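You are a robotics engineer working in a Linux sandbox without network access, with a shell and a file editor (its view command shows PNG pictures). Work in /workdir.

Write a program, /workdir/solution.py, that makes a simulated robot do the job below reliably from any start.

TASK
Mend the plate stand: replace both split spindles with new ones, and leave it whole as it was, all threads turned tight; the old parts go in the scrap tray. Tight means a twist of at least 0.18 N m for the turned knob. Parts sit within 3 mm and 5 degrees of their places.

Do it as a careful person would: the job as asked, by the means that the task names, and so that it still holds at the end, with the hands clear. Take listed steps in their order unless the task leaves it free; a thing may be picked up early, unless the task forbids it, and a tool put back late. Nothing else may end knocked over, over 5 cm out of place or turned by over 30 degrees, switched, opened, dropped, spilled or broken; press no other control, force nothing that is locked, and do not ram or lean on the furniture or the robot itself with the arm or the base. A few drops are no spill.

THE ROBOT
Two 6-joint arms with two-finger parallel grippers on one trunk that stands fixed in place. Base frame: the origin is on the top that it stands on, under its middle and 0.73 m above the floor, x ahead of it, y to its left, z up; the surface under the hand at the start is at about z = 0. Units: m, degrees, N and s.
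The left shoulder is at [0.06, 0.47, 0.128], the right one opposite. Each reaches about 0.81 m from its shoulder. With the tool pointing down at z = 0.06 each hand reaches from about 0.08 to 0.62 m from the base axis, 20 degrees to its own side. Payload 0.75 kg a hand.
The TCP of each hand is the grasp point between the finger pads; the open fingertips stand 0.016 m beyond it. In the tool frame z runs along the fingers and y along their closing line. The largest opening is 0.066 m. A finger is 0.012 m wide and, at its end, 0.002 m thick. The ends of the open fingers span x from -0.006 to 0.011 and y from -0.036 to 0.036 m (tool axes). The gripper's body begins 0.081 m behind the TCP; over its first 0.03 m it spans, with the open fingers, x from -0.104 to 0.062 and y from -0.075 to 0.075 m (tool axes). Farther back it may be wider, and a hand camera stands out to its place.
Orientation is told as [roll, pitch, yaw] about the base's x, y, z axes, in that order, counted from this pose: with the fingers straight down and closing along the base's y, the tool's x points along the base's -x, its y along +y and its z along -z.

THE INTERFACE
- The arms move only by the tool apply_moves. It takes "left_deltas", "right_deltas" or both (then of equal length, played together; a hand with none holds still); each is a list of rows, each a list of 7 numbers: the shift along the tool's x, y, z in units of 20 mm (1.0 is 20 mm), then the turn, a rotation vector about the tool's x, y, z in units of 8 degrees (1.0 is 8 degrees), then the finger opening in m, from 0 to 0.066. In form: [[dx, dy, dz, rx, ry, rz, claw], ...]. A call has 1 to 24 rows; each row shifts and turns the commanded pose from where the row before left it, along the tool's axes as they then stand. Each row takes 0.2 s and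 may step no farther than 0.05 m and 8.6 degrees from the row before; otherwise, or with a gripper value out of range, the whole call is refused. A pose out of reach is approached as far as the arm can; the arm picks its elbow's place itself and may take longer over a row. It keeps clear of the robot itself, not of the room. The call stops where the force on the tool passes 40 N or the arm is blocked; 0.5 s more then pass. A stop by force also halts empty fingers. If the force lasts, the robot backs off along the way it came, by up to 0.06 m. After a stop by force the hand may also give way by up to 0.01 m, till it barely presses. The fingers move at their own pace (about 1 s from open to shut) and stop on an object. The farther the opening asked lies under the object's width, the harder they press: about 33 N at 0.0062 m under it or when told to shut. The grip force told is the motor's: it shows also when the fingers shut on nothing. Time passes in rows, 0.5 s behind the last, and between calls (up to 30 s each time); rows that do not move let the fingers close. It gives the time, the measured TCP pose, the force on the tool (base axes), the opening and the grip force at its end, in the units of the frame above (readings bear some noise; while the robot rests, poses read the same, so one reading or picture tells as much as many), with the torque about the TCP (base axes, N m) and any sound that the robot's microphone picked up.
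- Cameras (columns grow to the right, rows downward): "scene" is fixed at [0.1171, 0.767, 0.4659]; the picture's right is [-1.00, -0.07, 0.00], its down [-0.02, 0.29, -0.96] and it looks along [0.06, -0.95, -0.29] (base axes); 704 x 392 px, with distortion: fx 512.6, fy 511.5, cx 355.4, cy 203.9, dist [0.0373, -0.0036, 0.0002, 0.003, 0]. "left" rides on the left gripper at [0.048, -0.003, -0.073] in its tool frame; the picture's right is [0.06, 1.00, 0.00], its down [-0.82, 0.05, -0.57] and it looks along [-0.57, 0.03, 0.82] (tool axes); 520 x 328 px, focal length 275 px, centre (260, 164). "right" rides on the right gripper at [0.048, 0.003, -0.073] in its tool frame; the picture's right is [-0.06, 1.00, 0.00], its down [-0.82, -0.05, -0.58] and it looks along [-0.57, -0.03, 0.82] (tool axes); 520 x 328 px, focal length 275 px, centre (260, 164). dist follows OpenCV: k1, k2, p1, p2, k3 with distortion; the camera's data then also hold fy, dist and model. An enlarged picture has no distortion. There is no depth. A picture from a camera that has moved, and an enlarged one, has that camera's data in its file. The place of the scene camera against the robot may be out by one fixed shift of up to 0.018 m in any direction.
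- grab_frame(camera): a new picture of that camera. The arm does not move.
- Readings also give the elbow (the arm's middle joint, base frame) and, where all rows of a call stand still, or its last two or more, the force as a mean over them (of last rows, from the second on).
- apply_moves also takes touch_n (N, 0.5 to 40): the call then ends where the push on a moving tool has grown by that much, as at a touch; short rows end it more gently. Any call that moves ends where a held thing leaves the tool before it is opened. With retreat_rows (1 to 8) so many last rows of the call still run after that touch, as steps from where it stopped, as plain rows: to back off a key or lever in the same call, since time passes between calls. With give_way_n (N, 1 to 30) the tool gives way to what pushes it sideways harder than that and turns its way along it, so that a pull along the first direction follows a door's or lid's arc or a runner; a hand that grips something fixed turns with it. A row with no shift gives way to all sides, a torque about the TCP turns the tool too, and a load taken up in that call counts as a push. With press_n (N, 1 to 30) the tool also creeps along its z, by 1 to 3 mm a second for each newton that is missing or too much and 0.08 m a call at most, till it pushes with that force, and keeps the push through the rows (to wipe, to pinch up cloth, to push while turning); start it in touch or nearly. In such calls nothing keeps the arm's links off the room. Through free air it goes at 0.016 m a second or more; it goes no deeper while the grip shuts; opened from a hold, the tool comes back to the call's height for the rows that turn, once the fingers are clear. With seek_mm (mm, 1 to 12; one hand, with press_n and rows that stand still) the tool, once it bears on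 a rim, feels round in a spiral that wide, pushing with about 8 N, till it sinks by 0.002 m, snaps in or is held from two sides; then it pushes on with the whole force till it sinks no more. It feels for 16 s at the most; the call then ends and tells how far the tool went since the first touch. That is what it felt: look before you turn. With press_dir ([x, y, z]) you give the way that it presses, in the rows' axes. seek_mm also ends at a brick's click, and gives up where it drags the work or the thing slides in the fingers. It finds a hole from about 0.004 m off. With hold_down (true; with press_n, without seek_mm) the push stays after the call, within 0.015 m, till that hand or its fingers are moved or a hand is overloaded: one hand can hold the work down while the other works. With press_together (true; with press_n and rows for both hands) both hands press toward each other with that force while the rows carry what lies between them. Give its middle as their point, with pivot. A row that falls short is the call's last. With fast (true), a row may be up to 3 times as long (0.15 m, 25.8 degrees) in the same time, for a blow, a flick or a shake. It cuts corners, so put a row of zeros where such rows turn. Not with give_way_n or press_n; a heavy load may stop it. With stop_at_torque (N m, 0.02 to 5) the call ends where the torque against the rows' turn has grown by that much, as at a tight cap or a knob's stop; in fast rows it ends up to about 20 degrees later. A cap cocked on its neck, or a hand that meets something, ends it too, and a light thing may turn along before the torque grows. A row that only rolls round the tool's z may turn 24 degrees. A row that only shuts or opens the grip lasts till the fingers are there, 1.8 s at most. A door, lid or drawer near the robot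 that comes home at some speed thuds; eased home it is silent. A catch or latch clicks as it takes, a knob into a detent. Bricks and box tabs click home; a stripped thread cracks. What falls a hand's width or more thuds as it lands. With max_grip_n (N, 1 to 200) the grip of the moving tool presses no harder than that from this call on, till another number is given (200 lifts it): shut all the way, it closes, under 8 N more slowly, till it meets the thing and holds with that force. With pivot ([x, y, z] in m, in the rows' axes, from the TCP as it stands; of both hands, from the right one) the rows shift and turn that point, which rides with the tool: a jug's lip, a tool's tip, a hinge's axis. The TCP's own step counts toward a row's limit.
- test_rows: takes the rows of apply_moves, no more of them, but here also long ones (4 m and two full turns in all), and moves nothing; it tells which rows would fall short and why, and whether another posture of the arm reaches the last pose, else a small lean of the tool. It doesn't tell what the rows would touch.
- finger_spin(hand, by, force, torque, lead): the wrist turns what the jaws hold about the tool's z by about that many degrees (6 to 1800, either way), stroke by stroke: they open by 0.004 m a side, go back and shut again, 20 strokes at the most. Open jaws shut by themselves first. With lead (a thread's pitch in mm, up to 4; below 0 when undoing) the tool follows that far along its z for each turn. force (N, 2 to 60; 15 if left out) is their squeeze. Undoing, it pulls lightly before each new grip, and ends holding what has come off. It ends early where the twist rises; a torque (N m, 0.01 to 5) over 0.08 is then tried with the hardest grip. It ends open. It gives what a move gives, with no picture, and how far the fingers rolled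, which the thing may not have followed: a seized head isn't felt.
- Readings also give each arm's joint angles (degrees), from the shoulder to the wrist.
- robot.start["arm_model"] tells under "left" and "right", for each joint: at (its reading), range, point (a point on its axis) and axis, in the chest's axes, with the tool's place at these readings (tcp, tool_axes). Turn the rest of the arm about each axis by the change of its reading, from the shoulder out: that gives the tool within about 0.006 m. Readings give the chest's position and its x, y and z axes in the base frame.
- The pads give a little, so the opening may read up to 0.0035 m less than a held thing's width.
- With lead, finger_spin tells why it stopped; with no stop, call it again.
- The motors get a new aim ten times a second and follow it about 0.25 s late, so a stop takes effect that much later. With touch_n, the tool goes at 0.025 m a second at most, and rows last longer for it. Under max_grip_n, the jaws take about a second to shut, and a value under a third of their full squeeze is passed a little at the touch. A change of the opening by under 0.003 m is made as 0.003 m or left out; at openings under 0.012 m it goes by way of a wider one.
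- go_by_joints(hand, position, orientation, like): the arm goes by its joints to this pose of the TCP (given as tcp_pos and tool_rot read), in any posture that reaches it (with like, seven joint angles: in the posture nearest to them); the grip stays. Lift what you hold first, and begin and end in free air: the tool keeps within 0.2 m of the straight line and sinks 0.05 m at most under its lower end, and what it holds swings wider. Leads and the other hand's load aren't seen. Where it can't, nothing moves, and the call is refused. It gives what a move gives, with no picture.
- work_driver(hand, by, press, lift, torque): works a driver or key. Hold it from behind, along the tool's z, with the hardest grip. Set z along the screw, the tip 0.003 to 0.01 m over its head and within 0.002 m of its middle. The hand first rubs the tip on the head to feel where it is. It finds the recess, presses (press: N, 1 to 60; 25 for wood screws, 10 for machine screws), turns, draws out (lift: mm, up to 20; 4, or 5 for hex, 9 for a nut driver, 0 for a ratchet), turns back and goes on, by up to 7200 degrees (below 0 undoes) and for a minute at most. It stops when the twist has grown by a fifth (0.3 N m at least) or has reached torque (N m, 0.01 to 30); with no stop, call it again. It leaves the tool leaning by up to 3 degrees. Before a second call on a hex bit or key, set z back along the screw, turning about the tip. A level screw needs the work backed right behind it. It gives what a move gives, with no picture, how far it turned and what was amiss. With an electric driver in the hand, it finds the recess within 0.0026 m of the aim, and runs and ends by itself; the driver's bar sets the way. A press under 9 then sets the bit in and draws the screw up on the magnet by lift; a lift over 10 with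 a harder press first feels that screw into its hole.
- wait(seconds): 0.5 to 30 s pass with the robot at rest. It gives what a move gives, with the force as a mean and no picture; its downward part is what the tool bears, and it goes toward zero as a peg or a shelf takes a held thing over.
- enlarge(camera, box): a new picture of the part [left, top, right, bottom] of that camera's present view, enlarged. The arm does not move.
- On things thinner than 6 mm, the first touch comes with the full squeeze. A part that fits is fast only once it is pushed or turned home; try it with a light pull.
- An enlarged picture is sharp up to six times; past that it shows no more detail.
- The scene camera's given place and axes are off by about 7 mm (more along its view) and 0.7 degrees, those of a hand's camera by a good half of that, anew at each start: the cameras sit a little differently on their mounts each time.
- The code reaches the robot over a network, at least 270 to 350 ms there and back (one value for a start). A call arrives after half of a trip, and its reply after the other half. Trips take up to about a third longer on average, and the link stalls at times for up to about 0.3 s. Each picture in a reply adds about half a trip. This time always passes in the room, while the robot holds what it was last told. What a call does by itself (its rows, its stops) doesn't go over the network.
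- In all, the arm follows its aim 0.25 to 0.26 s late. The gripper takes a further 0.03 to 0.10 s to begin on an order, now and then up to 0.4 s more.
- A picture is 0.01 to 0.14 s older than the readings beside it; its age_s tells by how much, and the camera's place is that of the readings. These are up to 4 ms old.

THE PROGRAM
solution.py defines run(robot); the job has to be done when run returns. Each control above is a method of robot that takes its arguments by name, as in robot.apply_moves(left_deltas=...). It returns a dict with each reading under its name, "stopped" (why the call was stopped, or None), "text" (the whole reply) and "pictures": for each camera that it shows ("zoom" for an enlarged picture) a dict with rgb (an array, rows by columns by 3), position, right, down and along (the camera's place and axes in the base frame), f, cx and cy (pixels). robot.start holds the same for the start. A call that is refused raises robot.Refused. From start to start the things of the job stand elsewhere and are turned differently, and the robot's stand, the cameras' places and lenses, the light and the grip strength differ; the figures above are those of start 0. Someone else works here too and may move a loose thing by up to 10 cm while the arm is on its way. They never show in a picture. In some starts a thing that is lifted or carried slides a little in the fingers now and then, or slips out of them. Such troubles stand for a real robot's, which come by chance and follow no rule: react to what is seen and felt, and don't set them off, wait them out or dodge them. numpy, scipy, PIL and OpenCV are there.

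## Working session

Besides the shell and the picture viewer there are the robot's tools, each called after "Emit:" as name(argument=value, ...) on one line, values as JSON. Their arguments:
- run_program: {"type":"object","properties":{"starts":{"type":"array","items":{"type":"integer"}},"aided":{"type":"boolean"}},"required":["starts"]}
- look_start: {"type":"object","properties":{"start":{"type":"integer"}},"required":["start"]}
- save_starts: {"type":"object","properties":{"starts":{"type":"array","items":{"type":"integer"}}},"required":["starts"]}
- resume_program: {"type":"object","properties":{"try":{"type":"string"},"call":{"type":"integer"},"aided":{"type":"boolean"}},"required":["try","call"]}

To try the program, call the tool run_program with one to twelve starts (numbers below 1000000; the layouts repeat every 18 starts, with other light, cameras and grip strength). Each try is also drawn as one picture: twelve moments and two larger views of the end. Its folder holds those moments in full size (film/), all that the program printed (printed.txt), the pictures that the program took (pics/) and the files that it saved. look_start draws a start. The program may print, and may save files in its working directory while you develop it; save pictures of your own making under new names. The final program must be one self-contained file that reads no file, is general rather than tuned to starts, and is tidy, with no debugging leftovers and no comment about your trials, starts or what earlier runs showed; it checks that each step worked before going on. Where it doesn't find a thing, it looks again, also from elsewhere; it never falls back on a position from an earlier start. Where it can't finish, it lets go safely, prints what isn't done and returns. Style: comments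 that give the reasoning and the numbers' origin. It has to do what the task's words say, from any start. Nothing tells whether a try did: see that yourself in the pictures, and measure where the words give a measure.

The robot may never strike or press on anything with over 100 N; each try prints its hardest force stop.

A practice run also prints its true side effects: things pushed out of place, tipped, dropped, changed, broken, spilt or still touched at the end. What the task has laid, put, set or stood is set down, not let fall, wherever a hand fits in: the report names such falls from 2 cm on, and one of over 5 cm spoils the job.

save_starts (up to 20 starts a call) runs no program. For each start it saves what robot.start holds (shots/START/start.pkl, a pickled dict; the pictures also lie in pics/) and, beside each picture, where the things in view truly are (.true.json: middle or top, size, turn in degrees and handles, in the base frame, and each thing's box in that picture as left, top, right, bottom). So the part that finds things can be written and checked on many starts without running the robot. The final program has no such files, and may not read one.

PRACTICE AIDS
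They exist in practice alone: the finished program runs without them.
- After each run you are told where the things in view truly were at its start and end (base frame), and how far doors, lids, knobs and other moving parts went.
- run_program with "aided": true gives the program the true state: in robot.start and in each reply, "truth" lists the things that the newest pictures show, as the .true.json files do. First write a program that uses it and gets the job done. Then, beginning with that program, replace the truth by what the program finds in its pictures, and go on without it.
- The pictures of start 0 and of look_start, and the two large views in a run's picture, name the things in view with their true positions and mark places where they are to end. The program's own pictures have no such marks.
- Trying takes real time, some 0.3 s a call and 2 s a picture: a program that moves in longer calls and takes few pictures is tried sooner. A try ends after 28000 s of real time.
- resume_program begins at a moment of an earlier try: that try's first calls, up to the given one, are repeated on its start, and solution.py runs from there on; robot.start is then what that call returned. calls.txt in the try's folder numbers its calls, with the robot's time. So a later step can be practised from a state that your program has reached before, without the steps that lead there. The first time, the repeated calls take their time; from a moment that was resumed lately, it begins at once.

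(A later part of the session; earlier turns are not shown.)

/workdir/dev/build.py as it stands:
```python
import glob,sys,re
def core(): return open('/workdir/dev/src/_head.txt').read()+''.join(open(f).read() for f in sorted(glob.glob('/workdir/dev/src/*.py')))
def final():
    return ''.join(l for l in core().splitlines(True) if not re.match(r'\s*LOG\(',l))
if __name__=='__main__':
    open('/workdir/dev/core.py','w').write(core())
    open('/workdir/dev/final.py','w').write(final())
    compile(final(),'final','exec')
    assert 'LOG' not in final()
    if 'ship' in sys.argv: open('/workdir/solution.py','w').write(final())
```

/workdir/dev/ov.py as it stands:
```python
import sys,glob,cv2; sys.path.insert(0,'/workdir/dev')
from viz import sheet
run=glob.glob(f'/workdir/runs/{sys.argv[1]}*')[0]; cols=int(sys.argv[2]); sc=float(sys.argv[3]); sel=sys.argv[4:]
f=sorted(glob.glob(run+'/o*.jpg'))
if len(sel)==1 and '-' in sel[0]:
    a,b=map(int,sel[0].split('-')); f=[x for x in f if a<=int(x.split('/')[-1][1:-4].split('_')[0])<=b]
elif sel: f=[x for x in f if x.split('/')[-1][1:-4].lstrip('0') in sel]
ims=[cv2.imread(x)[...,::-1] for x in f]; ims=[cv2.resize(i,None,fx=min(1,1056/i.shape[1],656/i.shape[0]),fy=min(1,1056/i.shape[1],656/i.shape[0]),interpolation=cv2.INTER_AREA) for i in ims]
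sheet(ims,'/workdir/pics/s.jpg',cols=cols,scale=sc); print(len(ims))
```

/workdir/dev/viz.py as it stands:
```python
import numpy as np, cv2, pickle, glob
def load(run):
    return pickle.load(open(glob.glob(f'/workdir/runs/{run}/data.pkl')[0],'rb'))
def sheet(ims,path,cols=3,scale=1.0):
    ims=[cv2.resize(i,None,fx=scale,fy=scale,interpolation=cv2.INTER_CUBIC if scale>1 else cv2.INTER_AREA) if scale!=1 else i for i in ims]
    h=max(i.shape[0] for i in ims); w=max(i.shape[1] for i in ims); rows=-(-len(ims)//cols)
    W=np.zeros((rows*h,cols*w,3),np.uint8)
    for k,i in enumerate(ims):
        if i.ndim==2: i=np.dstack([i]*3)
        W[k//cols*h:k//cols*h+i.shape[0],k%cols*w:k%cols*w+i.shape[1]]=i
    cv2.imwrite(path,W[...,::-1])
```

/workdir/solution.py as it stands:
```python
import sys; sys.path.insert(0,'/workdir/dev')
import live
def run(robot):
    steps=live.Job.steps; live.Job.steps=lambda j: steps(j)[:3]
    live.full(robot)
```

Emit:
run_program(starts=[616,615,634,635], aided=true)

```text
start 616: the program ran to its end; ended at 467 s after 200 calls; force stops 0; side effects: none; picture: runs/054_start616/film.png
truly, at the start (base frame, m): plate stand middle [0.358, -0.033, 0.094], turned -80.0 degrees; top rail middle [0.313, -0.041, 0.166], turned -80.0 degrees; spindle middle [0.142, 0.185, 0.082], turned -112.0 degrees; spindle middle [0.309, -0.017, 0.096], turned -80.0 degrees; spindle middle [0.191, 0.165, 0.082], turned -12.0 degrees; spindle middle [0.326, -0.11, 0.096], turned -80.0 degrees; turned knob middle [0.293, 0.076, 0.193], turned -80.0 degrees; turned knob middle [0.334, -0.157, 0.193], turned -80.0 degrees; split spindle middle [0.301, 0.029, 0.096], turned -80.0 degrees; split spindle middle [0.317, -0.064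, 0.096], turned -80.0 degrees; scrap tray top [0.26, -0.255, 0.004], turned -90.0 degrees; spindle block middle [0.166, 0.175, 0.011], turned -112.0 degrees; scrap tray middle [0.26, -0.255, 0.015], turned -90.0 degrees; plate stand leaflet middle [0.599, 0.036, 0.133], turned -82.0 degrees
truly, at the end (base frame, m): plate stand middle [0.356, -0.029, 0.094], turned -80.0 degrees; top rail middle [0.312, -0.037, 0.166], turned -80.0 degrees; spindle middle [0.142, 0.185, 0.082], turned -112.0 degrees; spindle middle [0.308, -0.014, 0.096], turned -80.0 degrees; spindle middle [0.191, 0.165, 0.082], turned -12.0 degrees; spindle middle [0.324, -0.106, 0.096], turned -80.0 degrees; turned knob middle [0.34, 0.209, 0.017], turned 112.0 degrees; turned knob middle [0.197, -0.088, 0.017], turned -159.0 degrees; split spindle middle [0.299, 0.033, 0.096], turned -80.0 degrees; split spindle middle [0.316, -0.06, 0.096], turned -80.0 degrees; scrap tray middle [0.26, -0.255, 0.015], turned -90.0 degrees; spindle block middle [0.166, 0.175, 0.011], turned -112.0 degrees
200 calls 467 s; cpu 55

start 615: the program ran to its end; ended at 454 s after 210 calls; force stops 0; side effects: none; picture: runs/054_start615/film.png
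truly, at the start (base frame, m): plate stand middle [0.179, -0.099, 0.094], turned -86.0 degrees; top rail middle [0.134, -0.102, 0.166], turned -86.0 degrees; spindle middle [0.229, 0.129, 0.082], turned -77.0 degrees; spindle middle [0.133, -0.079, 0.096], turned -86.0 degrees; spindle middle [0.279, 0.14, 0.082], turned 23.0 degrees; spindle middle [0.139, -0.173, 0.096], turned -86.0 degrees; turned knob middle [0.126, 0.015, 0.193], turned -86.0 degrees; turned knob middle [0.143, -0.22, 0.193], turned -86.0 degrees; split spindle middle [0.129, -0.032, 0.096], turned -86.0 degrees; split spindle middle [0.136, -0.126, 0.096], turned -86.0 degrees; scrap tray top [0.21, -0.305, 0.004], turned -90.0 degrees; plate stand leaflet middle [0.478, -0.163, 0.133], turned -75.0 degrees; scrap tray middle [0.21, -0.305, 0.015], turned -90.0 degrees
truly, at the end (base frame, m): plate stand middle [0.203, -0.077, 0.094], turned -98.0 degrees; top rail middle [0.159, -0.071, 0.166], turned -98.0 degrees; spindle middle [0.229, 0.129, 0.082], turned -77.0 degrees; spindle middle [0.162, -0.047, 0.096], turned -98.0 degrees; spindle middle [0.279, 0.14, 0.082], turned 23.0 degrees; spindle middle [0.149, -0.14, 0.096], turned -98.0 degrees; turned knob middle [0.196, 0.251, 0.017], turned -133.0 degrees; turned knob middle [0.364, -0.378, 0.017], turned -32.0 degrees; split spindle middle [0.169, -0.001, 0.096], turned -98.0 degrees; split spindle middle [0.155, -0.094, 0.096], turned -98.0 degrees; scrap tray middle [0.21, -0.305, 0.015], turned -90.0 degrees; plate stand leaflet middle [0.478, -0.163, 0.133], turned -75.0 degrees; spindle block middle [0.254, 0.134, 0.011], turned -77.0 degrees
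210 calls 454 s; cpu 57

start 634: the program ran to its end; ended at 544 s after 228 calls; force stops 0; side effects: none; picture: runs/054_start634/film.png
truly, at the start (base frame, m): plate stand middle [0.358, -0.033, 0.094], turned -80.0 degrees; top rail middle [0.313, -0.041, 0.166], turned -80.0 degrees; spindle middle [0.142, 0.185, 0.082], turned -112.0 degrees; spindle middle [0.309, -0.017, 0.096], turned -80.0 degrees; spindle middle [0.191, 0.165, 0.082], turned -12.0 degrees; spindle middle [0.326, -0.11, 0.096], turned -80.0 degrees; turned knob middle [0.293, 0.076, 0.193], turned -80.0 degrees; turned knob middle [0.334, -0.157, 0.193], turned -80.0 degrees; split spindle middle [0.301, 0.029, 0.096], turned -80.0 degrees; split spindle middle [0.317, -0.064, 0.096], turned -80.0 degrees; scrap tray top [0.26, -0.255, 0.004], turned -90.0 degrees; spindle block middle [0.166, 0.175, 0.011], turned -112.0 degrees; scrap tray middle [0.26, -0.255, 0.015], turned -90.0 degrees; plate stand leaflet middle [0.599, 0.036, 0.133], turned -82.0 degrees
truly, at the end (base frame, m): plate stand middle [0.359, -0.031, 0.094], turned -78.0 degrees; top rail middle [0.315, -0.04, 0.166], turned -78.0 degrees; spindle middle [0.142, 0.185, 0.082], turned -112.0 degrees; spindle middle [0.31, -0.017, 0.096], turned -78.0 degrees; spindle middle [0.191, 0.165, 0.082], turned -12.0 degrees; spindle middle [0.329, -0.109, 0.096], turned -78.0 degrees; turned knob middle [0.33, 0.213, 0.017], turned 46.0 degrees; turned knob middle [0.205, -0.122, 0.017], turned 97.0 degrees; split spindle middle [0.301, 0.029, 0.096], turned -78.0 degrees; split spindle middle [0.32, -0.063, 0.096], turned -78.0 degrees; scrap tray top [0.26, -0.255, 0.004], turned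 -90.0 degrees; scrap tray middle [0.26, -0.255, 0.015], turned -90.0 degrees; spindle block middle [0.166, 0.175, 0.011], turned -112.0 degrees
228 calls 544 s; cpu 87

start 635: the program ran to its end; ended at 478 s after 234 calls; force stops 0; side effects: none; picture: runs/054_start635/film.png
truly, at the start (base frame, m): plate stand middle [0.266, 0.159, 0.094], turned 113.0 degrees; top rail middle [0.308, 0.177, 0.166], turned 113.0 degrees; spindle middle [0.151, -0.084, 0.082], turned 66.0 degrees; spindle middle [0.317, 0.155, 0.096], turned 113.0 degrees; spindle middle [0.103, -0.063, 0.082], turned 166.0 degrees; spindle middle [0.28, 0.241, 0.096], turned 113.0 degrees; turned knob middle [0.355, 0.068, 0.193], turned 113.0 degrees; turned knob middle [0.261, 0.285, 0.193], turned 113.0 degrees; split spindle middle [0.336, 0.112, 0.096], turned 113.0 degrees; split spindle middle [0.298, 0.198, 0.096], turned 113.0 degrees; scrap tray top [0.053, 0.198, 0.004], turned 4.0 degrees; scrap tray middle [0.053, 0.198, 0.015], turned 4.0 degrees
truly, at the end (base frame, m): plate stand middle [0.265, 0.161, 0.094], turned 113.0 degrees; top rail middle [0.306, 0.179, 0.166], turned 113.0 degrees; spindle middle [0.151, -0.084, 0.082], turned 66.0 degrees; spindle middle [0.316, 0.157, 0.096], turned 113.0 degrees; spindle middle [0.103, -0.063, 0.082], turned 166.0 degrees; spindle middle [0.279, 0.244, 0.096], turned 113.0 degrees; turned knob middle [0.377, 0.337, 0.017], turned -163.0 degrees; turned knob middle [0.301, 0.372, 0.017], turned -104.0 degrees; split spindle middle [0.334, 0.114, 0.096], turned 113.0 degrees; split spindle middle [0.297, 0.201, 0.096], turned 113.0 degrees; scrap tray top [0.053, 0.198, 0.004], turned 4.0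 degrees
234 calls 478 s; cpu 59
```

```bash
cd /workdir; for r in runs/054_*; do echo $r; grep "calibrated\|DID\|stopped\|TROUBLE" $r/log.txt | cut -c1-150; done; python3 dev/build.py ship; cp -r dev/src dev/src_v4; cp solution.py dev/shipped_055.py; wc solution.py
```

```text
runs/054_start615
#4 calibrated left [ 42.86  -8.53 -69.08]
#8 calibrated right [ 49.69   2.82 -76.18]
#16 calibrated left [ 42.79  -8.46 -68.99]
#25 calibrated right [ 49.78   2.81 -76.32]
#37 DID 0 check_found 83  stand 9/-0 | p tray 9/0 |  block 9/-0 | eaflet 9/-0
#134 DID 1 unscrew 199  stand 8/-1 | knob 5/5 | p tray 7/-0 |  block 7/-0 | eaflet 12/-0
#209 DID 2 unscrew 154  stand? 7/-1 | knob 5/5 | knob 7/10 | p tray 6/-0 |  block 8/-0 | eaflet 10/-0
runs/054_start616
#4 calibrated left [ 48.05  -2.52 -66.81]
#8 calibrated right [ 46.83   4.72 -71.76]
#17 calibrated left [ 48.01  -2.58 -66.77]
#28 calibrated right [ 46.72   4.84 -71.81]
#42 DID 0 check_found 108  stand 11/1 | p tray 13/1 |  block 9/0 | eaflet 11/1
#118 DID 1 unscrew 164  stand 10/0 | knob 8/9 | p tray 13/1 |  block 8/0 | eaflet 11/1
#199 DID 2 unscrew 175  stand 9/0 | knob 8/9 | knob 9/-4 | p tray 9/0 |  block 8/0 | eaflet 8/0
runs/054_start634
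#4 calibrated left [ 44.44   1.59 -67.35]
#8 calibrated right [ 44.21  -0.79 -70.06]
#16 calibrated left [ 44.48   1.51 -67.26]
#26 calibrated right [ 44.29  -0.42 -70.16]
#75 DID 0 check_found 202  stand 7/-0 | p tray 7/-0 |  block 8/-0 | eaflet 7/0
#149 DID 1 unscrew 164  stand 6/0 | knob 5/10 | p tray 7/0 |  block 6/-0 | eaflet 7/-0
#226 DID 2 unscrew 156  stand 6/-1 | knob 5/10 | knob 6/-5 | p tray 8/0 |  block 6/-0 | eaflet 6/0
runs/054_start635
#4 calibrated left [ 48.66  -5.74 -75.25]
#8 calibrated right [ 51.76   4.21 -77.1 ]
#14 calibrated left [ 48.67  -5.57 -75.22]
#24 calibrated right [ 51.85   3.97 -77.  ]
#39 DID 0 check_found 92  stand 5/-0 | scrap tray: no truth |  block 4/-0 | leaflet: no truth
#158 DID 1 unscrew 219  stand 3/-1 | knob 5/12 | p tray 5/-1 |  block 3/-1 | eaflet 0/-1
#233 DID 2 unscrew 153  stand 4/-0 | knob 6/12 | knob 4/4 | p tray 3/-1 |  block 3/-0 | eaflet 2/-1
  2073  13824 108616 solution.py
```

```bash
cd /workdir; tail -12 runs/054_start615/log.txt | cut -c1-150; echo; sed -n 1,40p runs/054_start634/log.txt | cut -c1-150; cd dev; python3 ov.py 054_start615 3 0.7 195-210
```

```text
#152 regrip 1.313 [-1.57  0.16 -0.11] 0.09
#159 regrip 2.147 [-0.32  0.48  0.1 ] 0.08
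#164 regrip 2.965 [0.05 0.68 0.18] 0.07
#169 regrip 3.745 [-0.46  0.47  0.38] 0.09
#174 regrip 4.554 [0.12 0.65 0.61] 0.1
#179 regrip 5.15 [-0.21  0.75  0.61] 0.06
#184 regrip 5.991 [-0.32  0.69  0.69] 0.11
#189 regrip 6.436 [-0.26 -0.07  0.99] 0.1
#194 regrip 6.523 [-0.67  0.36  1.45] 0.06
#209 reconsider plate stand False [0.19 0.02 0.   0.  ] 0.001
#209 DID 2 unscrew 154  stand? 7/-1 | knob 5/5 | knob 7/10 | p tray 6/-0 |  block 8/-0 | eaflet 10/-0
210 calls 454 s; cpu 57 

#4 calibrated left [ 44.44   1.59 -67.35]
#8 calibrated right [ 44.21  -0.79 -70.06]
#9 reconsider plate stand True [0.05 0.03 0.01] 0.28
#9 STEP find the stand, the new spindles and the scrap tray
#16 calibrated left [ 44.48   1.51 -67.26]
#17 reconsider plate stand True [0.04 0.03 0.01] 0.412
#18 reconsider plate stand True [0.18 0.05 0.04] 0.31
#26 calibrated right [ 44.29  -0.42 -70.16]
#27 reconsider plate stand True [0.49 0.23 0.19] 0.315
#33 reconsider plate stand True [0.45 0.45 0.44 0.44 0.26 0.19] 0.021
#33 reconsider scrap tray True [0.86 0.78 0.77] 0.342
#33 reconsider spindle block True [0.15 0.07 0.04] 0.191
#33 reconsider leaflet True [0.09 0.04 0.03] 0.563
#38 reconsider scrap tray True [0.73 0.68 0.7  0.69 0.65 0.4 ] 0.038
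#38 reconsider spindle block True [0.43 0.42 0.24] 0.239
#38 reconsider leaflet True [0.22 0.21 0.14] 0.558
#44 reconsider plate stand False [0.4 0.4 0.4] 0.001
#44 reconsider spindle block True [0.65 0.65 0.65 0.65 0.65 0.2 ] 0.001
#44 reconsider leaflet True [0.06 0.03 0.03] 0.541
#45 reconsider plate stand False [0.29 0.29 0.28 0.07 0.06 0.05] 0.001
#50 reconsider leaflet True [0.38 0.02 0.01] 0.536
#56 reconsider plate stand False [0.37 0.36 0.36 0.37 0.37 0.23] 0.001
#56 reconsider leaflet True [0.04 0.01 0.01] 0.619
#63 reconsider leaflet True [0.04 0.01 0.01] 0.531
#69 reconsider leaflet True [0.7  0.02 0.02] 0.652
#70 reconsider plate stand False [0.28 0.29 0.28 0.28 0.11 0.08] 0.002
#75 reconsider plate stand False [0.37 0.4  0.38 0.04 0.02 0.02] 0.001
#75 reconsider leaflet True [0.82 0.82 0.82 0.79 0.37 0.16] 0.004
#75 DID 0 check_found 202  stand 7/-0 | p tray 7/-0 |  block 8/-0 | eaflet 7/0
#75 STEP unscrew the first knob
#92 regrip 1.419 [ 0.31 -0.47 -3.84] 0.06
#98 regrip 2.191 [ 0.67 -1.32 -1.28] 0.04
#104 regrip 3.018 [ 0.17 -1.26 -1.63] 0.04
#110 regrip 3.713 [ 0.59 -0.17 -0.78] 0.05
#115 regrip 4.479 [ 0.17  0.11 -1.1 ] 0.08
#120 regrip 5.254 [-0.03 -0.11 -1.31] 0.08
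#125 regrip 6.078 [ 0.07 -0.2  -1.3 ] 0.07
#130 regrip 6.515 [-0.22 -0.   -1.29] 0.08
#135 regrip 6.515 [-0.02  0.84 -0.3 ] 0.06
#149 DID 1 unscrew 164  stand 6/0 | knob 5/10 | p tray 7/0 |  block 6/-0 | eaflet 7/-0
3
```

View /workdir/pics/s.jpg

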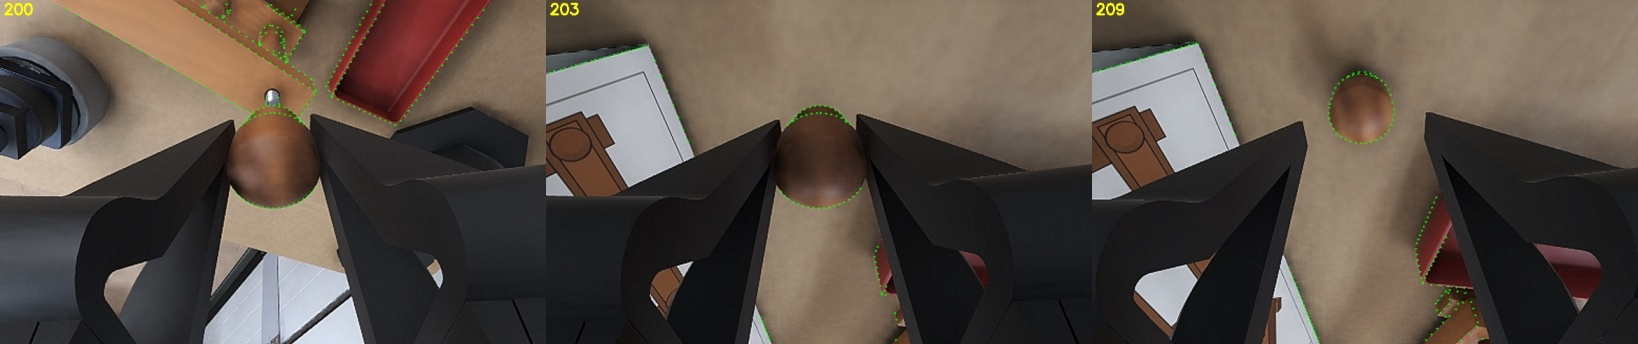

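Emit:
run_program(starts=[700,701,702,703,704,705,706,707,708,709,710,711])

```text
start 700: the program ran to its end; ended at 1495 s after 798 calls; force stops 0; side effects: none; picture: runs/055_start700/film.png
truly, at the start (base frame, m): plate stand middle [0.203, -0.075, 0.094], turned -94.0 degrees; top rail middle [0.158, -0.072, 0.166], turned -94.0 degrees; spindle middle [0.316, 0.129, 0.082], turned -101.0 degrees; spindle middle [0.159, -0.049, 0.096], turned -94.0 degrees; spindle middle [0.367, 0.119, 0.082], turned -1.0 degrees; spindle middle [0.154, -0.143, 0.096], turned -94.0 degrees; turned knob middle [0.165, 0.045, 0.193], turned -94.0 degrees; turned knob middle [0.151, -0.19, 0.193], turned -94.0 degrees; split spindle middle [0.162, -0.002, 0.096], turned -94.0 degrees; split spindle middle [0.156, -0.096, 0.096], turned -94.0 degrees; scrap tray top [0.388, -0.143, 0.004], turned 28.0 degrees; scrap tray middle [0.388, -0.143, 0.015], turned 28.0 degrees; plate stand leaflet middle [0.615, -0.174, 0.133], turned -90.0 degrees; spindle block middle [0.342, 0.124, 0.011], turned -101.0 degrees
truly, at the end (base frame, m): plate stand middle [0.203, -0.066, 0.094], turned -97.0 degrees; top rail middle [0.159, -0.059, 0.166], turned -98.0 degrees; spindle middle [0.155, -0.083, 0.096], turned 8.0 degrees; spindle middle [0.162, -0.037, 0.096], turned -113.0 degrees; spindle middle [0.167, 0.01, 0.096], turned -4.0 degrees; spindle middle [0.149, -0.13, 0.096], turned -83.0 degrees; turned knob middle [0.174, 0.057, 0.193], turned 140.0 degrees; turned knob middle [0.203, -0.313, 0.017], turned 169.0 degrees; split spindle middle [0.39, -0.139, 0.01], turned 18.0 degrees; split spindle middle [0.374, -0.149, 0.018], turned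 -148.0 degrees; scrap tray top [0.388, -0.143, 0.004], turned 28.0 degrees
Stopped: the right hand cannot reach that place. Not done: screw the second knob on tight; slide the stand back, if it was moved.

start 701: the program ran to its end; ended at 897 s after 412 calls; force stops 0; side effects: none; picture: runs/055_start701/film.png
truly, at the start (base frame, m): plate stand middle [0.209, -0.077, 0.094], turned -82.0 degrees; top rail middle [0.165, -0.083, 0.166], turned -82.0 degrees; spindle middle [0.071, 0.157, 0.082], turned -113.0 degrees; spindle middle [0.161, -0.06, 0.096], turned -82.0 degrees; spindle middle [0.119, 0.136, 0.082], turned -13.0 degrees; spindle middle [0.175, -0.153, 0.096], turned -82.0 degrees; turned knob middle [0.148, 0.034, 0.193], turned -82.0 degrees; turned knob middle [0.181, -0.2, 0.193], turned -82.0 degrees; split spindle middle [0.155, -0.013, 0.096], turned -82.0 degrees; split spindle middle [0.168, -0.106, 0.096], turned -82.0 degrees; scrap tray top [0.16, -0.305, 0.004], turned -90.0 degrees; plate stand leaflet middle [0.463, -0.072, 0.133], turned -99.0 degrees; scrap tray middle [0.16, -0.305, 0.015], turned -90.0 degrees
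truly, at the end (base frame, m): plate stand middle [0.217, -0.073, 0.094], turned -87.0 degrees; top rail middle [0.285, -0.359, 0.01], turned -88.0 degrees; spindle middle [0.174, -0.098, 0.096], turned -35.0 degrees; spindle middle [0.171, -0.051, 0.096], turned -87.0 degrees; spindle middle [0.168, -0.005, 0.096], turned 0.0 degrees; spindle middle [0.176, -0.145, 0.096], turned -87.0 degrees; turned knob middle [0.244, 0.185, 0.017], turned 54.0 degrees; turned knob middle [0.34, -0.376, 0.017], turned 77.0 degrees; split spindle middle [0.157, -0.299, 0.01], turned 80.0 degrees; split spindle middle [0.161, -0.332, 0.011], turned -84.0 degrees; scrap tray top [0.16, -0.305, 0.004], turned -90.0 degrees; scrap tray middle [0.16, -0.305, 0.015], turned -90.0 degrees
Stopped: no hand can take the top rail where it has to go. Not done: put the top rail back; screw the first knob on tight; screw the second knob on tight; slide the stand back, if it was moved.

start 702: the program ran to its end; ended at 1379 s after 735 calls; force stops 0; side effects: none; picture: runs/055_start702/film.png
truly, at the start (base frame, m): plate stand middle [0.367, -0.047, 0.094], turned -90.0 degrees; top rail middle [0.322, -0.047, 0.166], turned -90.0 degrees; spindle middle [0.107, 0.15, 0.082], turned -118.0 degrees; spindle middle [0.322, -0.024, 0.096], turned -90.0 degrees; spindle middle [0.153, 0.126, 0.082], turned -18.0 degrees; spindle middle [0.322, -0.118, 0.096], turned -90.0 degrees; turned knob middle [0.322, 0.071, 0.193], turned -90.0 degrees; turned knob middle [0.322, -0.165, 0.193], turned -90.0 degrees; split spindle middle [0.322, 0.023, 0.096], turned -90.0 degrees; split spindle middle [0.322, -0.071, 0.096], turned -90.0 degrees; scrap tray top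 [0.26, -0.255, 0.004], turned -90.0 degrees; spindle block middle [0.13, 0.138, 0.011], turned -118.0 degrees; scrap tray middle [0.26, -0.255, 0.015], turned -90.0 degrees; plate stand leaflet middle [0.577, 0.017, 0.133], turned -93.0 degrees
truly, at the end (base frame, m): plate stand middle [0.364, -0.029, 0.094], turned -85.0 degrees; top rail middle [0.32, -0.032, 0.166], turned -86.0 degrees; spindle middle [0.322, -0.057, 0.096], turned -85.0 degrees; spindle middle [0.318, -0.01, 0.096], turned -85.0 degrees; spindle middle [0.314, 0.038, 0.096], turned 149.0 degrees; spindle middle [0.325, -0.103, 0.096], turned -86.0 degrees; turned knob middle [0.31, 0.085, 0.193], turned 91.0 degrees; turned knob middle [0.329, -0.151, 0.193], turned 174.0 degrees; split spindle middle [0.259, -0.239, 0.011], turned -96.0 degrees; split spindle middle [0.257, -0.286, 0.011], turned 91.0 degrees; scrap tray top [0.26, -0.255, 0.004], turned -90.0 degrees; scrap tray middle [0.26, -0.255, 0.015], turned -90.0 degrees

start 703: the program ran to its end; ended at 1353 s after 706 calls; force stops 0; side effects: none; picture: runs/055_start703/film.png
truly, at the start (base frame, m): plate stand middle [0.205, -0.039, 0.094], turned -61.0 degrees; top rail middle [0.165, -0.06, 0.166], turned -61.0 degrees; spindle middle [0.231, 0.182, 0.082], turned -87.0 degrees; spindle middle [0.154, -0.04, 0.096], turned -61.0 degrees; spindle middle [0.283, 0.185, 0.082], turned 13.0 degrees; spindle middle [0.2, -0.122, 0.096], turned -61.0 degrees; turned knob middle [0.108, 0.043, 0.193], turned -61.0 degrees; turned knob middle [0.223, -0.164, 0.193], turned -61.0 degrees; split spindle middle [0.131, 0.001, 0.096], turned -61.0 degrees; split spindle middle [0.177, -0.081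, 0.096], turned -61.0 degrees; scrap tray top [0.16, -0.255, 0.004], turned -90.0 degrees; spindle block middle [0.257, 0.184, 0.011], turned -87.0 degrees; plate stand leaflet middle [0.501, -0.002, 0.133], turned -98.0 degrees; scrap tray middle [0.16, -0.255, 0.015], turned -90.0 degrees
truly, at the end (base frame, m): plate stand middle [0.203, -0.03, 0.094], turned -64.0 degrees; top rail middle [0.162, -0.05, 0.166], turned -64.0 degrees; spindle middle [0.132, 0.014, 0.096], turned 81.0 degrees; spindle middle [0.153, -0.028, 0.096], turned -64.0 degrees; spindle middle [0.172, -0.071, 0.096], turned -169.0 degrees; spindle middle [0.193, -0.113, 0.096], turned -64.0 degrees; turned knob middle [0.111, 0.057, 0.193], turned -118.0 degrees; turned knob middle [0.214, -0.156, 0.193], turned -5.0 degrees; split spindle middle [0.161, -0.251, 0.01], turned 81.0 degrees; split spindle middle [0.164, -0.284, 0.011], turned -86.0 degrees; scrap tray top [0.16, -0.255, 0.004], turned -90.0 degrees; scrap tray middle [0.16, -0.255, 0.015], turned -90.0 degrees; spindle block middle [0.256, 0.184, 0.011], turned -87.0 degrees

start 704: the program ran to its end; ended at 1350 s after 722 calls; force stops 0; side effects: none; picture: runs/055_start704/film.png
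truly, at the start (base frame, m): plate stand middle [0.256, -0.042, 0.094], turned -100.0 degrees; top rail middle [0.212, -0.034, 0.166], turned -100.0 degrees; spindle middle [0.001, 0.142, 0.082], turned -81.0 degrees; spindle middle [0.216, -0.011, 0.096], turned -100.0 degrees; spindle middle [0.052, 0.149, 0.082], turned 19.0 degrees; spindle middle [0.2, -0.104, 0.096], turned -100.0 degrees; turned knob middle [0.232, 0.082, 0.193], turned -100.0 degrees; turned knob middle [0.192, -0.15, 0.193], turned -100.0 degrees; split spindle middle [0.224, 0.035, 0.096], turned -100.0 degrees; split spindle middle [0.208, -0.057, 0.096], turned -100.0 degrees; scrap tray top [0.16, -0.255, 0.004], turned -90.0 degrees; plate stand leaflet middle [0.485, -0.08, 0.133], turned -88.0 degrees; scrap tray middle [0.16, -0.255, 0.015], turned -90.0 degrees; spindle block middle [0.027, 0.145, 0.011], turned -81.0 degrees
truly, at the end (base frame, m): plate stand middle [0.219, -0.024, 0.094], turned -94.0 degrees; top rail middle [0.175, -0.021, 0.166], turned -94.0 degrees; spindle middle [0.179, 0.05, 0.096], turned -83.0 degrees; spindle middle [0.176, 0.003, 0.096], turned -81.0 degrees; spindle middle [0.173, -0.044, 0.096], turned 102.0 degrees; spindle middle [0.169, -0.091, 0.096], turned -99.0 degrees; turned knob middle [0.183, 0.097, 0.193], turned -131.0 degrees; turned knob middle [0.167, -0.138, 0.193], turned -15.0 degrees; split spindle middle [0.157, -0.239, 0.011], turned -86.0 degrees; split spindle middle [0.157, -0.285, 0.011], turned 93.0 degrees; scrap tray top [0.16, -0.255, 0.004], turned -90.0 degrees; scrap tray middle [0.16, -0.255, 0.015], turned -90.0 degrees

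start 705: the program ran to its end; ended at 1639 s after 873 calls; force stops 0; side effects: none; picture: runs/055_start705/film.png
truly, at the start (base frame, m): plate stand middle [0.179, -0.099, 0.094], turned -86.0 degrees; top rail middle [0.134, -0.102, 0.166], turned -86.0 degrees; spindle middle [0.229, 0.129, 0.082], turned -77.0 degrees; spindle middle [0.133, -0.079, 0.096], turned -86.0 degrees; spindle middle [0.279, 0.14, 0.082], turned 23.0 degrees; spindle middle [0.139, -0.173, 0.096], turned -86.0 degrees; turned knob middle [0.126, 0.015, 0.193], turned -86.0 degrees; turned knob middle [0.143, -0.22, 0.193], turned -86.0 degrees; split spindle middle [0.129, -0.032, 0.096], turned -86.0 degrees; split spindle middle [0.136, -0.126, 0.096], turned -86.0 degrees; plate stand leaflet middle [0.478, -0.162, 0.133], turned -75.0 degrees; scrap tray middle [0.21, -0.305, 0.015], turned -90.0 degrees
truly, at the end (base frame, m): plate stand middle [0.174, -0.091, 0.094], turned -85.0 degrees; top rail middle [0.129, -0.095, 0.166], turned -86.0 degrees; spindle middle [0.123, -0.024, 0.096], turned -106.0 degrees; spindle middle [0.127, -0.071, 0.096], turned -86.0 degrees; spindle middle [0.131, -0.118, 0.096], turned 111.0 degrees; spindle middle [0.134, -0.165, 0.096], turned -86.0 degrees; turned knob middle [0.119, 0.023, 0.193], turned 41.0 degrees; turned knob middle [0.138, -0.212, 0.193], turned 0.0 degrees; split spindle middle [0.201, -0.307, 0.01], turned 99.0 degrees; scrap tray middle [0.21, -0.305, 0.015], turned -90.0 degrees; plate stand leaflet middle [0.478, -0.162, 0.133], turned -75.0 degrees

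start 706: the program ran to its end; ended at 1330 s after 643 calls; force stops 0; side effects: none; picture: runs/055_start706/film.png
truly, at the start (base frame, m): plate stand middle [0.358, -0.033, 0.094], turned -80.0 degrees; top rail middle [0.313, -0.041, 0.166], turned -80.0 degrees; spindle middle [0.142, 0.185, 0.082], turned -112.0 degrees; spindle middle [0.309, -0.017, 0.096], turned -80.0 degrees; spindle middle [0.191, 0.165, 0.082], turned -12.0 degrees; spindle middle [0.326, -0.11, 0.096], turned -80.0 degrees; turned knob middle [0.293, 0.076, 0.193], turned -80.0 degrees; turned knob middle [0.334, -0.157, 0.193], turned -80.0 degrees; split spindle middle [0.301, 0.029, 0.096], turned -80.0 degrees; split spindle middle [0.317, -0.064, 0.096], turned -80.0 degrees; scrap tray top [0.26, -0.255, 0.004], turned -90.0 degrees; spindle block middle [0.166, 0.175, 0.011], turned -112.0 degrees; scrap tray middle [0.26, -0.255, 0.015], turned -90.0 degrees; plate stand leaflet middle [0.599, 0.036, 0.133], turned -82.0 degrees
truly, at the end (base frame, m): plate stand middle [0.35, -0.029, 0.094], turned -82.0 degrees; top rail middle [0.305, -0.036, 0.166], turned -81.0 degrees; spindle middle [0.309, -0.058, 0.096], turned -66.0 degrees; spindle middle [0.302, -0.012, 0.096], turned -81.0 degrees; spindle middle [0.295, 0.034, 0.096], turned -151.0 degrees; spindle middle [0.316, -0.105, 0.096], turned -81.0 degrees; turned knob middle [0.288, 0.081, 0.193], turned 150.0 degrees; turned knob middle [0.323, -0.152, 0.193], turned -106.0 degrees; split spindle middle [0.259, -0.229, 0.011], turned 83.0 degrees; split spindle middle [0.261, -0.286, 0.011], turned -92.0 degrees; scrap tray top [0.26, -0.255, 0.004], turned -90.0 degrees; scrap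 tray middle [0.26, -0.255, 0.015], turned -90.0 degrees; spindle block middle [0.167, 0.173, 0.011], turned -112.0 degrees

start 707: the program ran to its end; ended at 1477 s after 757 calls; force stops 0; side effects: none; picture: runs/055_start707/film.png
truly, at the start (base frame, m): plate stand middle [0.266, 0.159, 0.094], turned 113.0 degrees; top rail middle [0.308, 0.177, 0.166], turned 113.0 degrees; spindle middle [0.151, -0.084, 0.082], turned 66.0 degrees; spindle middle [0.317, 0.155, 0.096], turned 113.0 degrees; spindle middle [0.103, -0.063, 0.082], turned 166.0 degrees; spindle middle [0.28, 0.241, 0.096], turned 113.0 degrees; turned knob middle [0.355, 0.068, 0.193], turned 113.0 degrees; turned knob middle [0.261, 0.285, 0.193], turned 113.0 degrees; split spindle middle [0.336, 0.112, 0.096], turned 113.0 degrees; split spindle middle [0.298, 0.198, 0.096], turned 113.0 degrees; scrap tray top [0.053, 0.198, 0.004], turned 4.0 degrees; scrap tray middle [0.053, 0.198, 0.015], turned 4.0 degrees
truly, at the end (base frame, m): plate stand middle [0.268, 0.166, 0.094], turned 114.0 degrees; top rail middle [0.309, 0.183, 0.166], turned 114.0 degrees; spindle middle [0.339, 0.12, 0.096], turned 127.0 degrees; spindle middle [0.319, 0.162, 0.096], turned 114.0 degrees; spindle middle [0.3, 0.205, 0.096], turned -31.0 degrees; spindle middle [0.281, 0.248, 0.096], turned 114.0 degrees; turned knob middle [0.358, 0.076, 0.193], turned -134.0 degrees; turned knob middle [0.261, 0.292, 0.193], turned -83.0 degrees; split spindle middle [0.021, 0.198, 0.011], turned -177.0 degrees; split spindle middle [0.082, 0.2, 0.011], turned 1.0 degrees; scrap tray top [0.053, 0.198, 0.004], turned 4.0 degrees

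start 708: the program ran to its end; ended at 1364 s after 737 calls; force stops 0; side effects: none; picture: runs/055_start708/film.png
truly, at the start (base frame, m): plate stand middle [0.293, -0.034, 0.094], turned -78.0 degrees; top rail middle [0.249, -0.043, 0.166], turned -78.0 degrees; spindle middle [0.166, 0.201, 0.082], turned -111.0 degrees; spindle middle [0.244, -0.02, 0.096], turned -78.0 degrees; spindle middle [0.215, 0.183, 0.082], turned -11.0 degrees; spindle middle [0.263, -0.112, 0.096], turned -78.0 degrees; turned knob middle [0.225, 0.073, 0.193], turned -78.0 degrees; turned knob middle [0.273, -0.158, 0.193], turned -78.0 degrees; split spindle middle [0.235, 0.026, 0.096], turned -78.0 degrees; split spindle middle [0.254, -0.066, 0.096], turned -78.0 degrees; scrap tray top [0.26, -0.255, 0.004], turned -90.0 degrees; spindle block middle [0.191, 0.192, 0.011], turned -111.0 degrees; scrap tray middle [0.26, -0.255, 0.015], turned -90.0 degrees; plate stand leaflet middle [0.592, 0.015, 0.133], turned -91.0 degrees
truly, at the end (base frame, m): plate stand middle [0.29, -0.029, 0.094], turned -82.0 degrees; top rail middle [0.246, -0.036, 0.166], turned -82.0 degrees; spindle middle [0.235, 0.034, 0.096], turned -113.0 degrees; spindle middle [0.242, -0.013, 0.096], turned -82.0 degrees; spindle middle [0.249, -0.06, 0.096], turned 122.0 degrees; spindle middle [0.256, -0.106, 0.096], turned -82.0 degrees; turned knob middle [0.229, 0.081, 0.193], turned -159.0 degrees; turned knob middle [0.263, -0.153, 0.193], turned -25.0 degrees; split spindle middle [0.26, -0.271, 0.011], turned -91.0 degrees; split spindle middle [0.258, -0.229, 0.011], turned -96.0 degrees; scrap tray top [0.26, -0.255, 0.004], turned -90.0 degrees; scrap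 tray middle [0.26, -0.255, 0.015], turned -90.0 degrees; spindle block middle [0.191, 0.192, 0.011], turned -112.0 degrees

start 709: the program ran to its end; ended at 1415 s after 729 calls; force stops 0; side effects: none; picture: runs/055_start709/film.png
truly, at the start (base frame, m): plate stand middle [0.311, -0.025, 0.094], turned -89.0 degrees; top rail middle [0.266, -0.026, 0.166], turned -89.0 degrees; spindle middle [0.11, 0.06, 0.082], turned -79.0 degrees; spindle middle [0.265, -0.002, 0.096], turned -89.0 degrees; spindle middle [0.161, 0.07, 0.082], turned 21.0 degrees; spindle middle [0.267, -0.096, 0.096], turned -89.0 degrees; turned knob middle [0.264, 0.092, 0.193], turned -89.0 degrees; turned knob middle [0.267, -0.144, 0.193], turned -89.0 degrees; split spindle middle [0.265, 0.045, 0.096], turned -89.0 degrees; split spindle middle [0.266, -0.049, 0.096], turned -89.0 degrees; scrap tray top [0.26, -0.255, 0.004], turned -90.0 degrees; plate stand leaflet middle [0.515, 0.064, 0.133], turned -86.0 degrees; spindle block middle [0.136, 0.065, 0.011], turned -79.0 degrees; scrap tray middle [0.26, -0.255, 0.015], turned -90.0 degrees
truly, at the end (base frame, m): plate stand middle [0.315, -0.019, 0.094], turned -93.0 degrees; top rail middle [0.271, -0.016, 0.166], turned -93.0 degrees; spindle middle [0.269, -0.04, 0.096], turned 20.0 degrees; spindle middle [0.272, 0.007, 0.096], turned -93.0 degrees; spindle middle [0.275, 0.054, 0.096], turned 123.0 degrees; spindle middle [0.267, -0.087, 0.096], turned -93.0 degrees; turned knob middle [0.277, 0.101, 0.193], turned -130.0 degrees; turned knob middle [0.264, -0.134, 0.193], turned -9.0 degrees; split spindle middle [0.265, -0.251, 0.01], turned 80.0 degrees; split spindle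 middle [0.261, -0.285, 0.011], turned 92.0 degrees; scrap tray top [0.26, -0.255, 0.004], turned -90.0 degrees; scrap tray middle [0.26, -0.255, 0.015], turned -90.0 degrees

start 710: the program ran to its end; ended at 1333 s after 684 calls; force stops 0; side effects: none; picture: runs/055_start710/film.png
truly, at the start (base frame, m): plate stand middle [0.338, -0.038, 0.094], turned -81.0 degrees; top rail middle [0.293, -0.045, 0.166], turned -81.0 degrees; spindle middle [0.122, 0.076, 0.082], turned -118.0 degrees; spindle middle [0.29, -0.022, 0.096], turned -81.0 degrees; spindle middle [0.168, 0.052, 0.082], turned -18.0 degrees; spindle middle [0.304, -0.115, 0.096], turned -81.0 degrees; turned knob middle [0.275, 0.072, 0.193], turned -81.0 degrees; turned knob middle [0.311, -0.161, 0.193], turned -81.0 degrees; split spindle middle [0.282, 0.025, 0.096], turned -81.0 degrees; split spindle middle [0.297, -0.068, 0.096], turned -81.0 degrees; scrap tray top [0.26, -0.255, 0.004], turned -90.0 degrees; spindle block middle [0.145, 0.064, 0.011], turned -118.0 degrees; scrap tray middle [0.26, -0.255, 0.015], turned -90.0 degrees; plate stand leaflet middle [0.563, -0.13, 0.133], turned -89.0 degrees
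truly, at the end (base frame, m): plate stand middle [0.337, -0.032, 0.094], turned -83.0 degrees; top rail middle [0.292, -0.037, 0.166], turned -83.0 degrees; spindle middle [0.295, -0.061, 0.096], turned -76.0 degrees; spindle middle [0.29, -0.014, 0.096], turned -84.0 degrees; spindle middle [0.285, 0.033, 0.096], turned 30.0 degrees; spindle middle [0.3, -0.107, 0.096], turned -84.0 degrees; turned knob middle [0.279, 0.08, 0.193], turned 76.0 degrees; turned knob middle [0.306, -0.154, 0.193], turned -34.0 degrees; split spindle middle [0.268, -0.236, 0.011], turned 88.0 degrees; split spindle middle [0.26, -0.285, 0.011], turned -91.0 degrees; scrap tray top [0.26, -0.255, 0.004], turned -90.0 degrees; scrap tray middle [0.26, -0.255, 0.015], turned -90.0 degrees

start 711: the program ran to its end; ended at 1312 s after 651 calls; force stops 0; side effects: none; picture: runs/055_start711/film.png
truly, at the start (base frame, m): plate stand middle [0.219, -0.086, 0.094], turned -95.0 degrees; top rail middle [0.174, -0.082, 0.166], turned -95.0 degrees; spindle middle [0.109, 0.107, 0.082], turned -85.0 degrees; spindle middle [0.176, -0.059, 0.096], turned -95.0 degrees; spindle middle [0.161, 0.112, 0.082], turned 15.0 degrees; spindle middle [0.168, -0.153, 0.096], turned -95.0 degrees; turned knob middle [0.183, 0.035, 0.193], turned -95.0 degrees; turned knob middle [0.164, -0.2, 0.193], turned -95.0 degrees; split spindle middle [0.179, -0.012, 0.096], turned -95.0 degrees; split spindle middle [0.172, -0.106, 0.096], turned -95.0 degrees; scrap tray top [0.21, -0.305, 0.004], turned -90.0 degrees; plate stand leaflet middle [0.454, -0.186, 0.133], turned -83.0 degrees; scrap tray middle [0.21, -0.305, 0.015], turned -90.0 degrees
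truly, at the end (base frame, m): plate stand middle [0.22, -0.081, 0.094], turned -95.0 degrees; top rail middle [0.175, -0.078, 0.166], turned -95.0 degrees; spindle middle [0.181, -0.007, 0.096], turned -25.0 degrees; spindle middle [0.177, -0.054, 0.096], turned -95.0 degrees; spindle middle [0.173, -0.101, 0.096], turned 94.0 degrees; spindle middle [0.169, -0.147, 0.096], turned -95.0 degrees; turned knob middle [0.185, 0.04, 0.193], turned 46.0 degrees; turned knob middle [0.164, -0.195, 0.193], turned -7.0 degrees; split spindle middle [0.207, -0.296, 0.01], turned 81.0 degrees; split spindle middle [0.207, -0.338, 0.011], turned -90.0 degrees; scrap tray top [0.21, -0.305, 0.004], turned -90.0 degrees; scrap tray middle [0.21, -0.305, 0.015], turned -90.0 degrees; plate stand leaflet middle [0.454, -0.186, 0.133], turned -83.0 degrees
```

View /workdir/runs/055_start701/film.png

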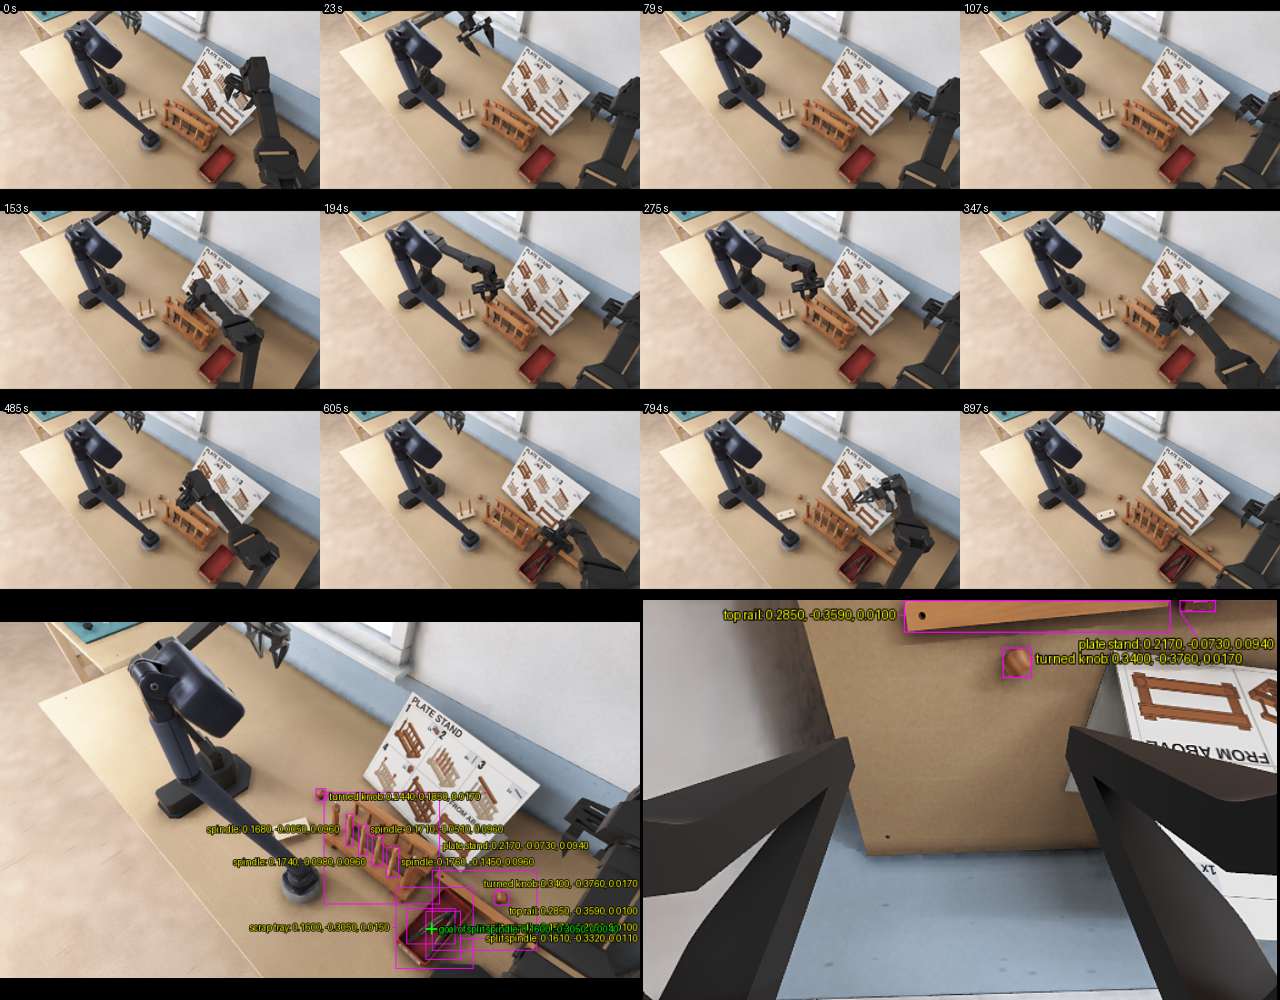

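View /workdir/runs/055_start700/film.png

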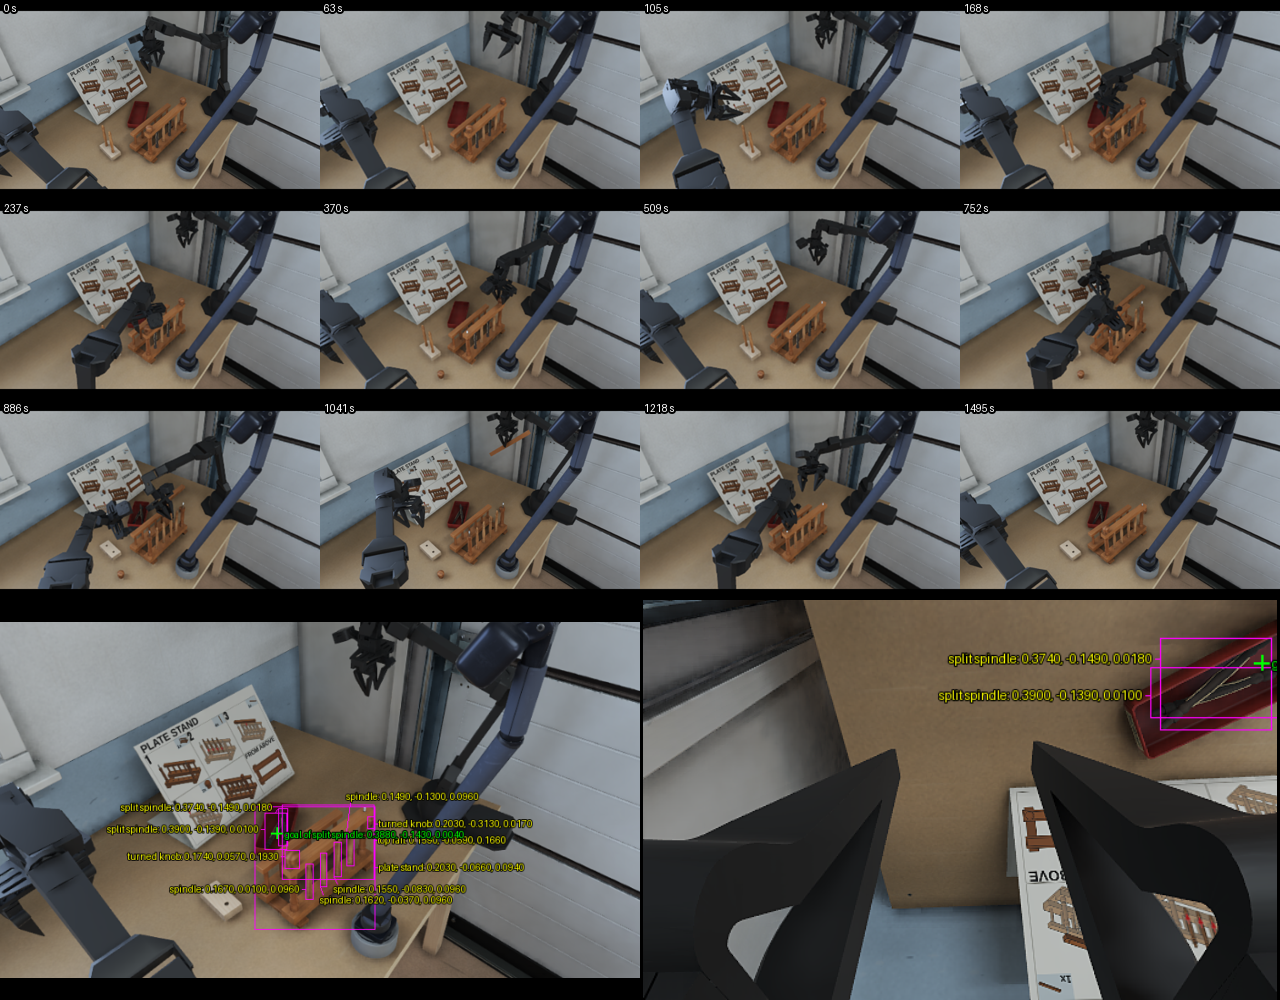

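```bash
cd /workdir/runs; ls 055_start700 ; ls 055_start700/pics | tail -8; cat 055_start700/pics/$(ls 055_start700/pics | grep json | tail -1); ls 055_start701/pics | grep png | tr '\n' ' '
```

```text
calls.txt
film
film.png
pics
printed.txt
solution.py
829_left.json
829_left.png
830_right.json
830_right.png
849_right.json
849_right.png
855_right.json
855_right.png
{"position": [0.1671, -0.3123, 0.1419], "right": [-0.0585, 0.9965, -0.059], "down": [0.8579, 0.0804, 0.5075], "along": [0.5105, -0.0209, -0.8596], "f": 274.9, "cx": 260.0, "cy": 164.0, "age_s": 0.036}000_left.png 000_right.png 000_scene.png 002_left.png 004_left.png 007_right.png 009_right.png 010_scene.png 017_left.png 020_left.png 021_left.png 022_scene.png 029_right.png 032_right.png 033_right.png 040_left.png 048_right.png 056_right.png 059_right.png 069_right.png 075_right.png 079_right.png 089_right.png 098_left.png 101_left.png 112_left.png 120_left.png 126_left.png 132_left.png 138_left.png 144_left.png 151_left.png 157_left.png 164_left.png 170_left.png 173_left.png 180_left.png 187_right.png 190_right.png 200_right.png 206_right.png 212_right.png 218_right.png 224_right.png 230_right.png 236_right.png 243_right.png 248_right.png 255_right.png 259_right.png 265_right.png 272_right.png 275_right.png 284_right.png 291_right.png 296_right.png 299_right.png 308_right.png 315_right.png 322_right.png 325_right.png 332_right.png 340_right.png 346_left.png 349_left.png 358_left.png 363_right.png 364_left.png 376_right.png 377_left.png 380_right.png 381_left.png 392_left.png 395_left.png 403_left.png 409_right.png 410_left.png 424_right.png 425_left.png 435_right.png 436_left.png 439_right.png 440_left.png 444_right.png 445_left.png 448_right.png 449_left.png 
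```

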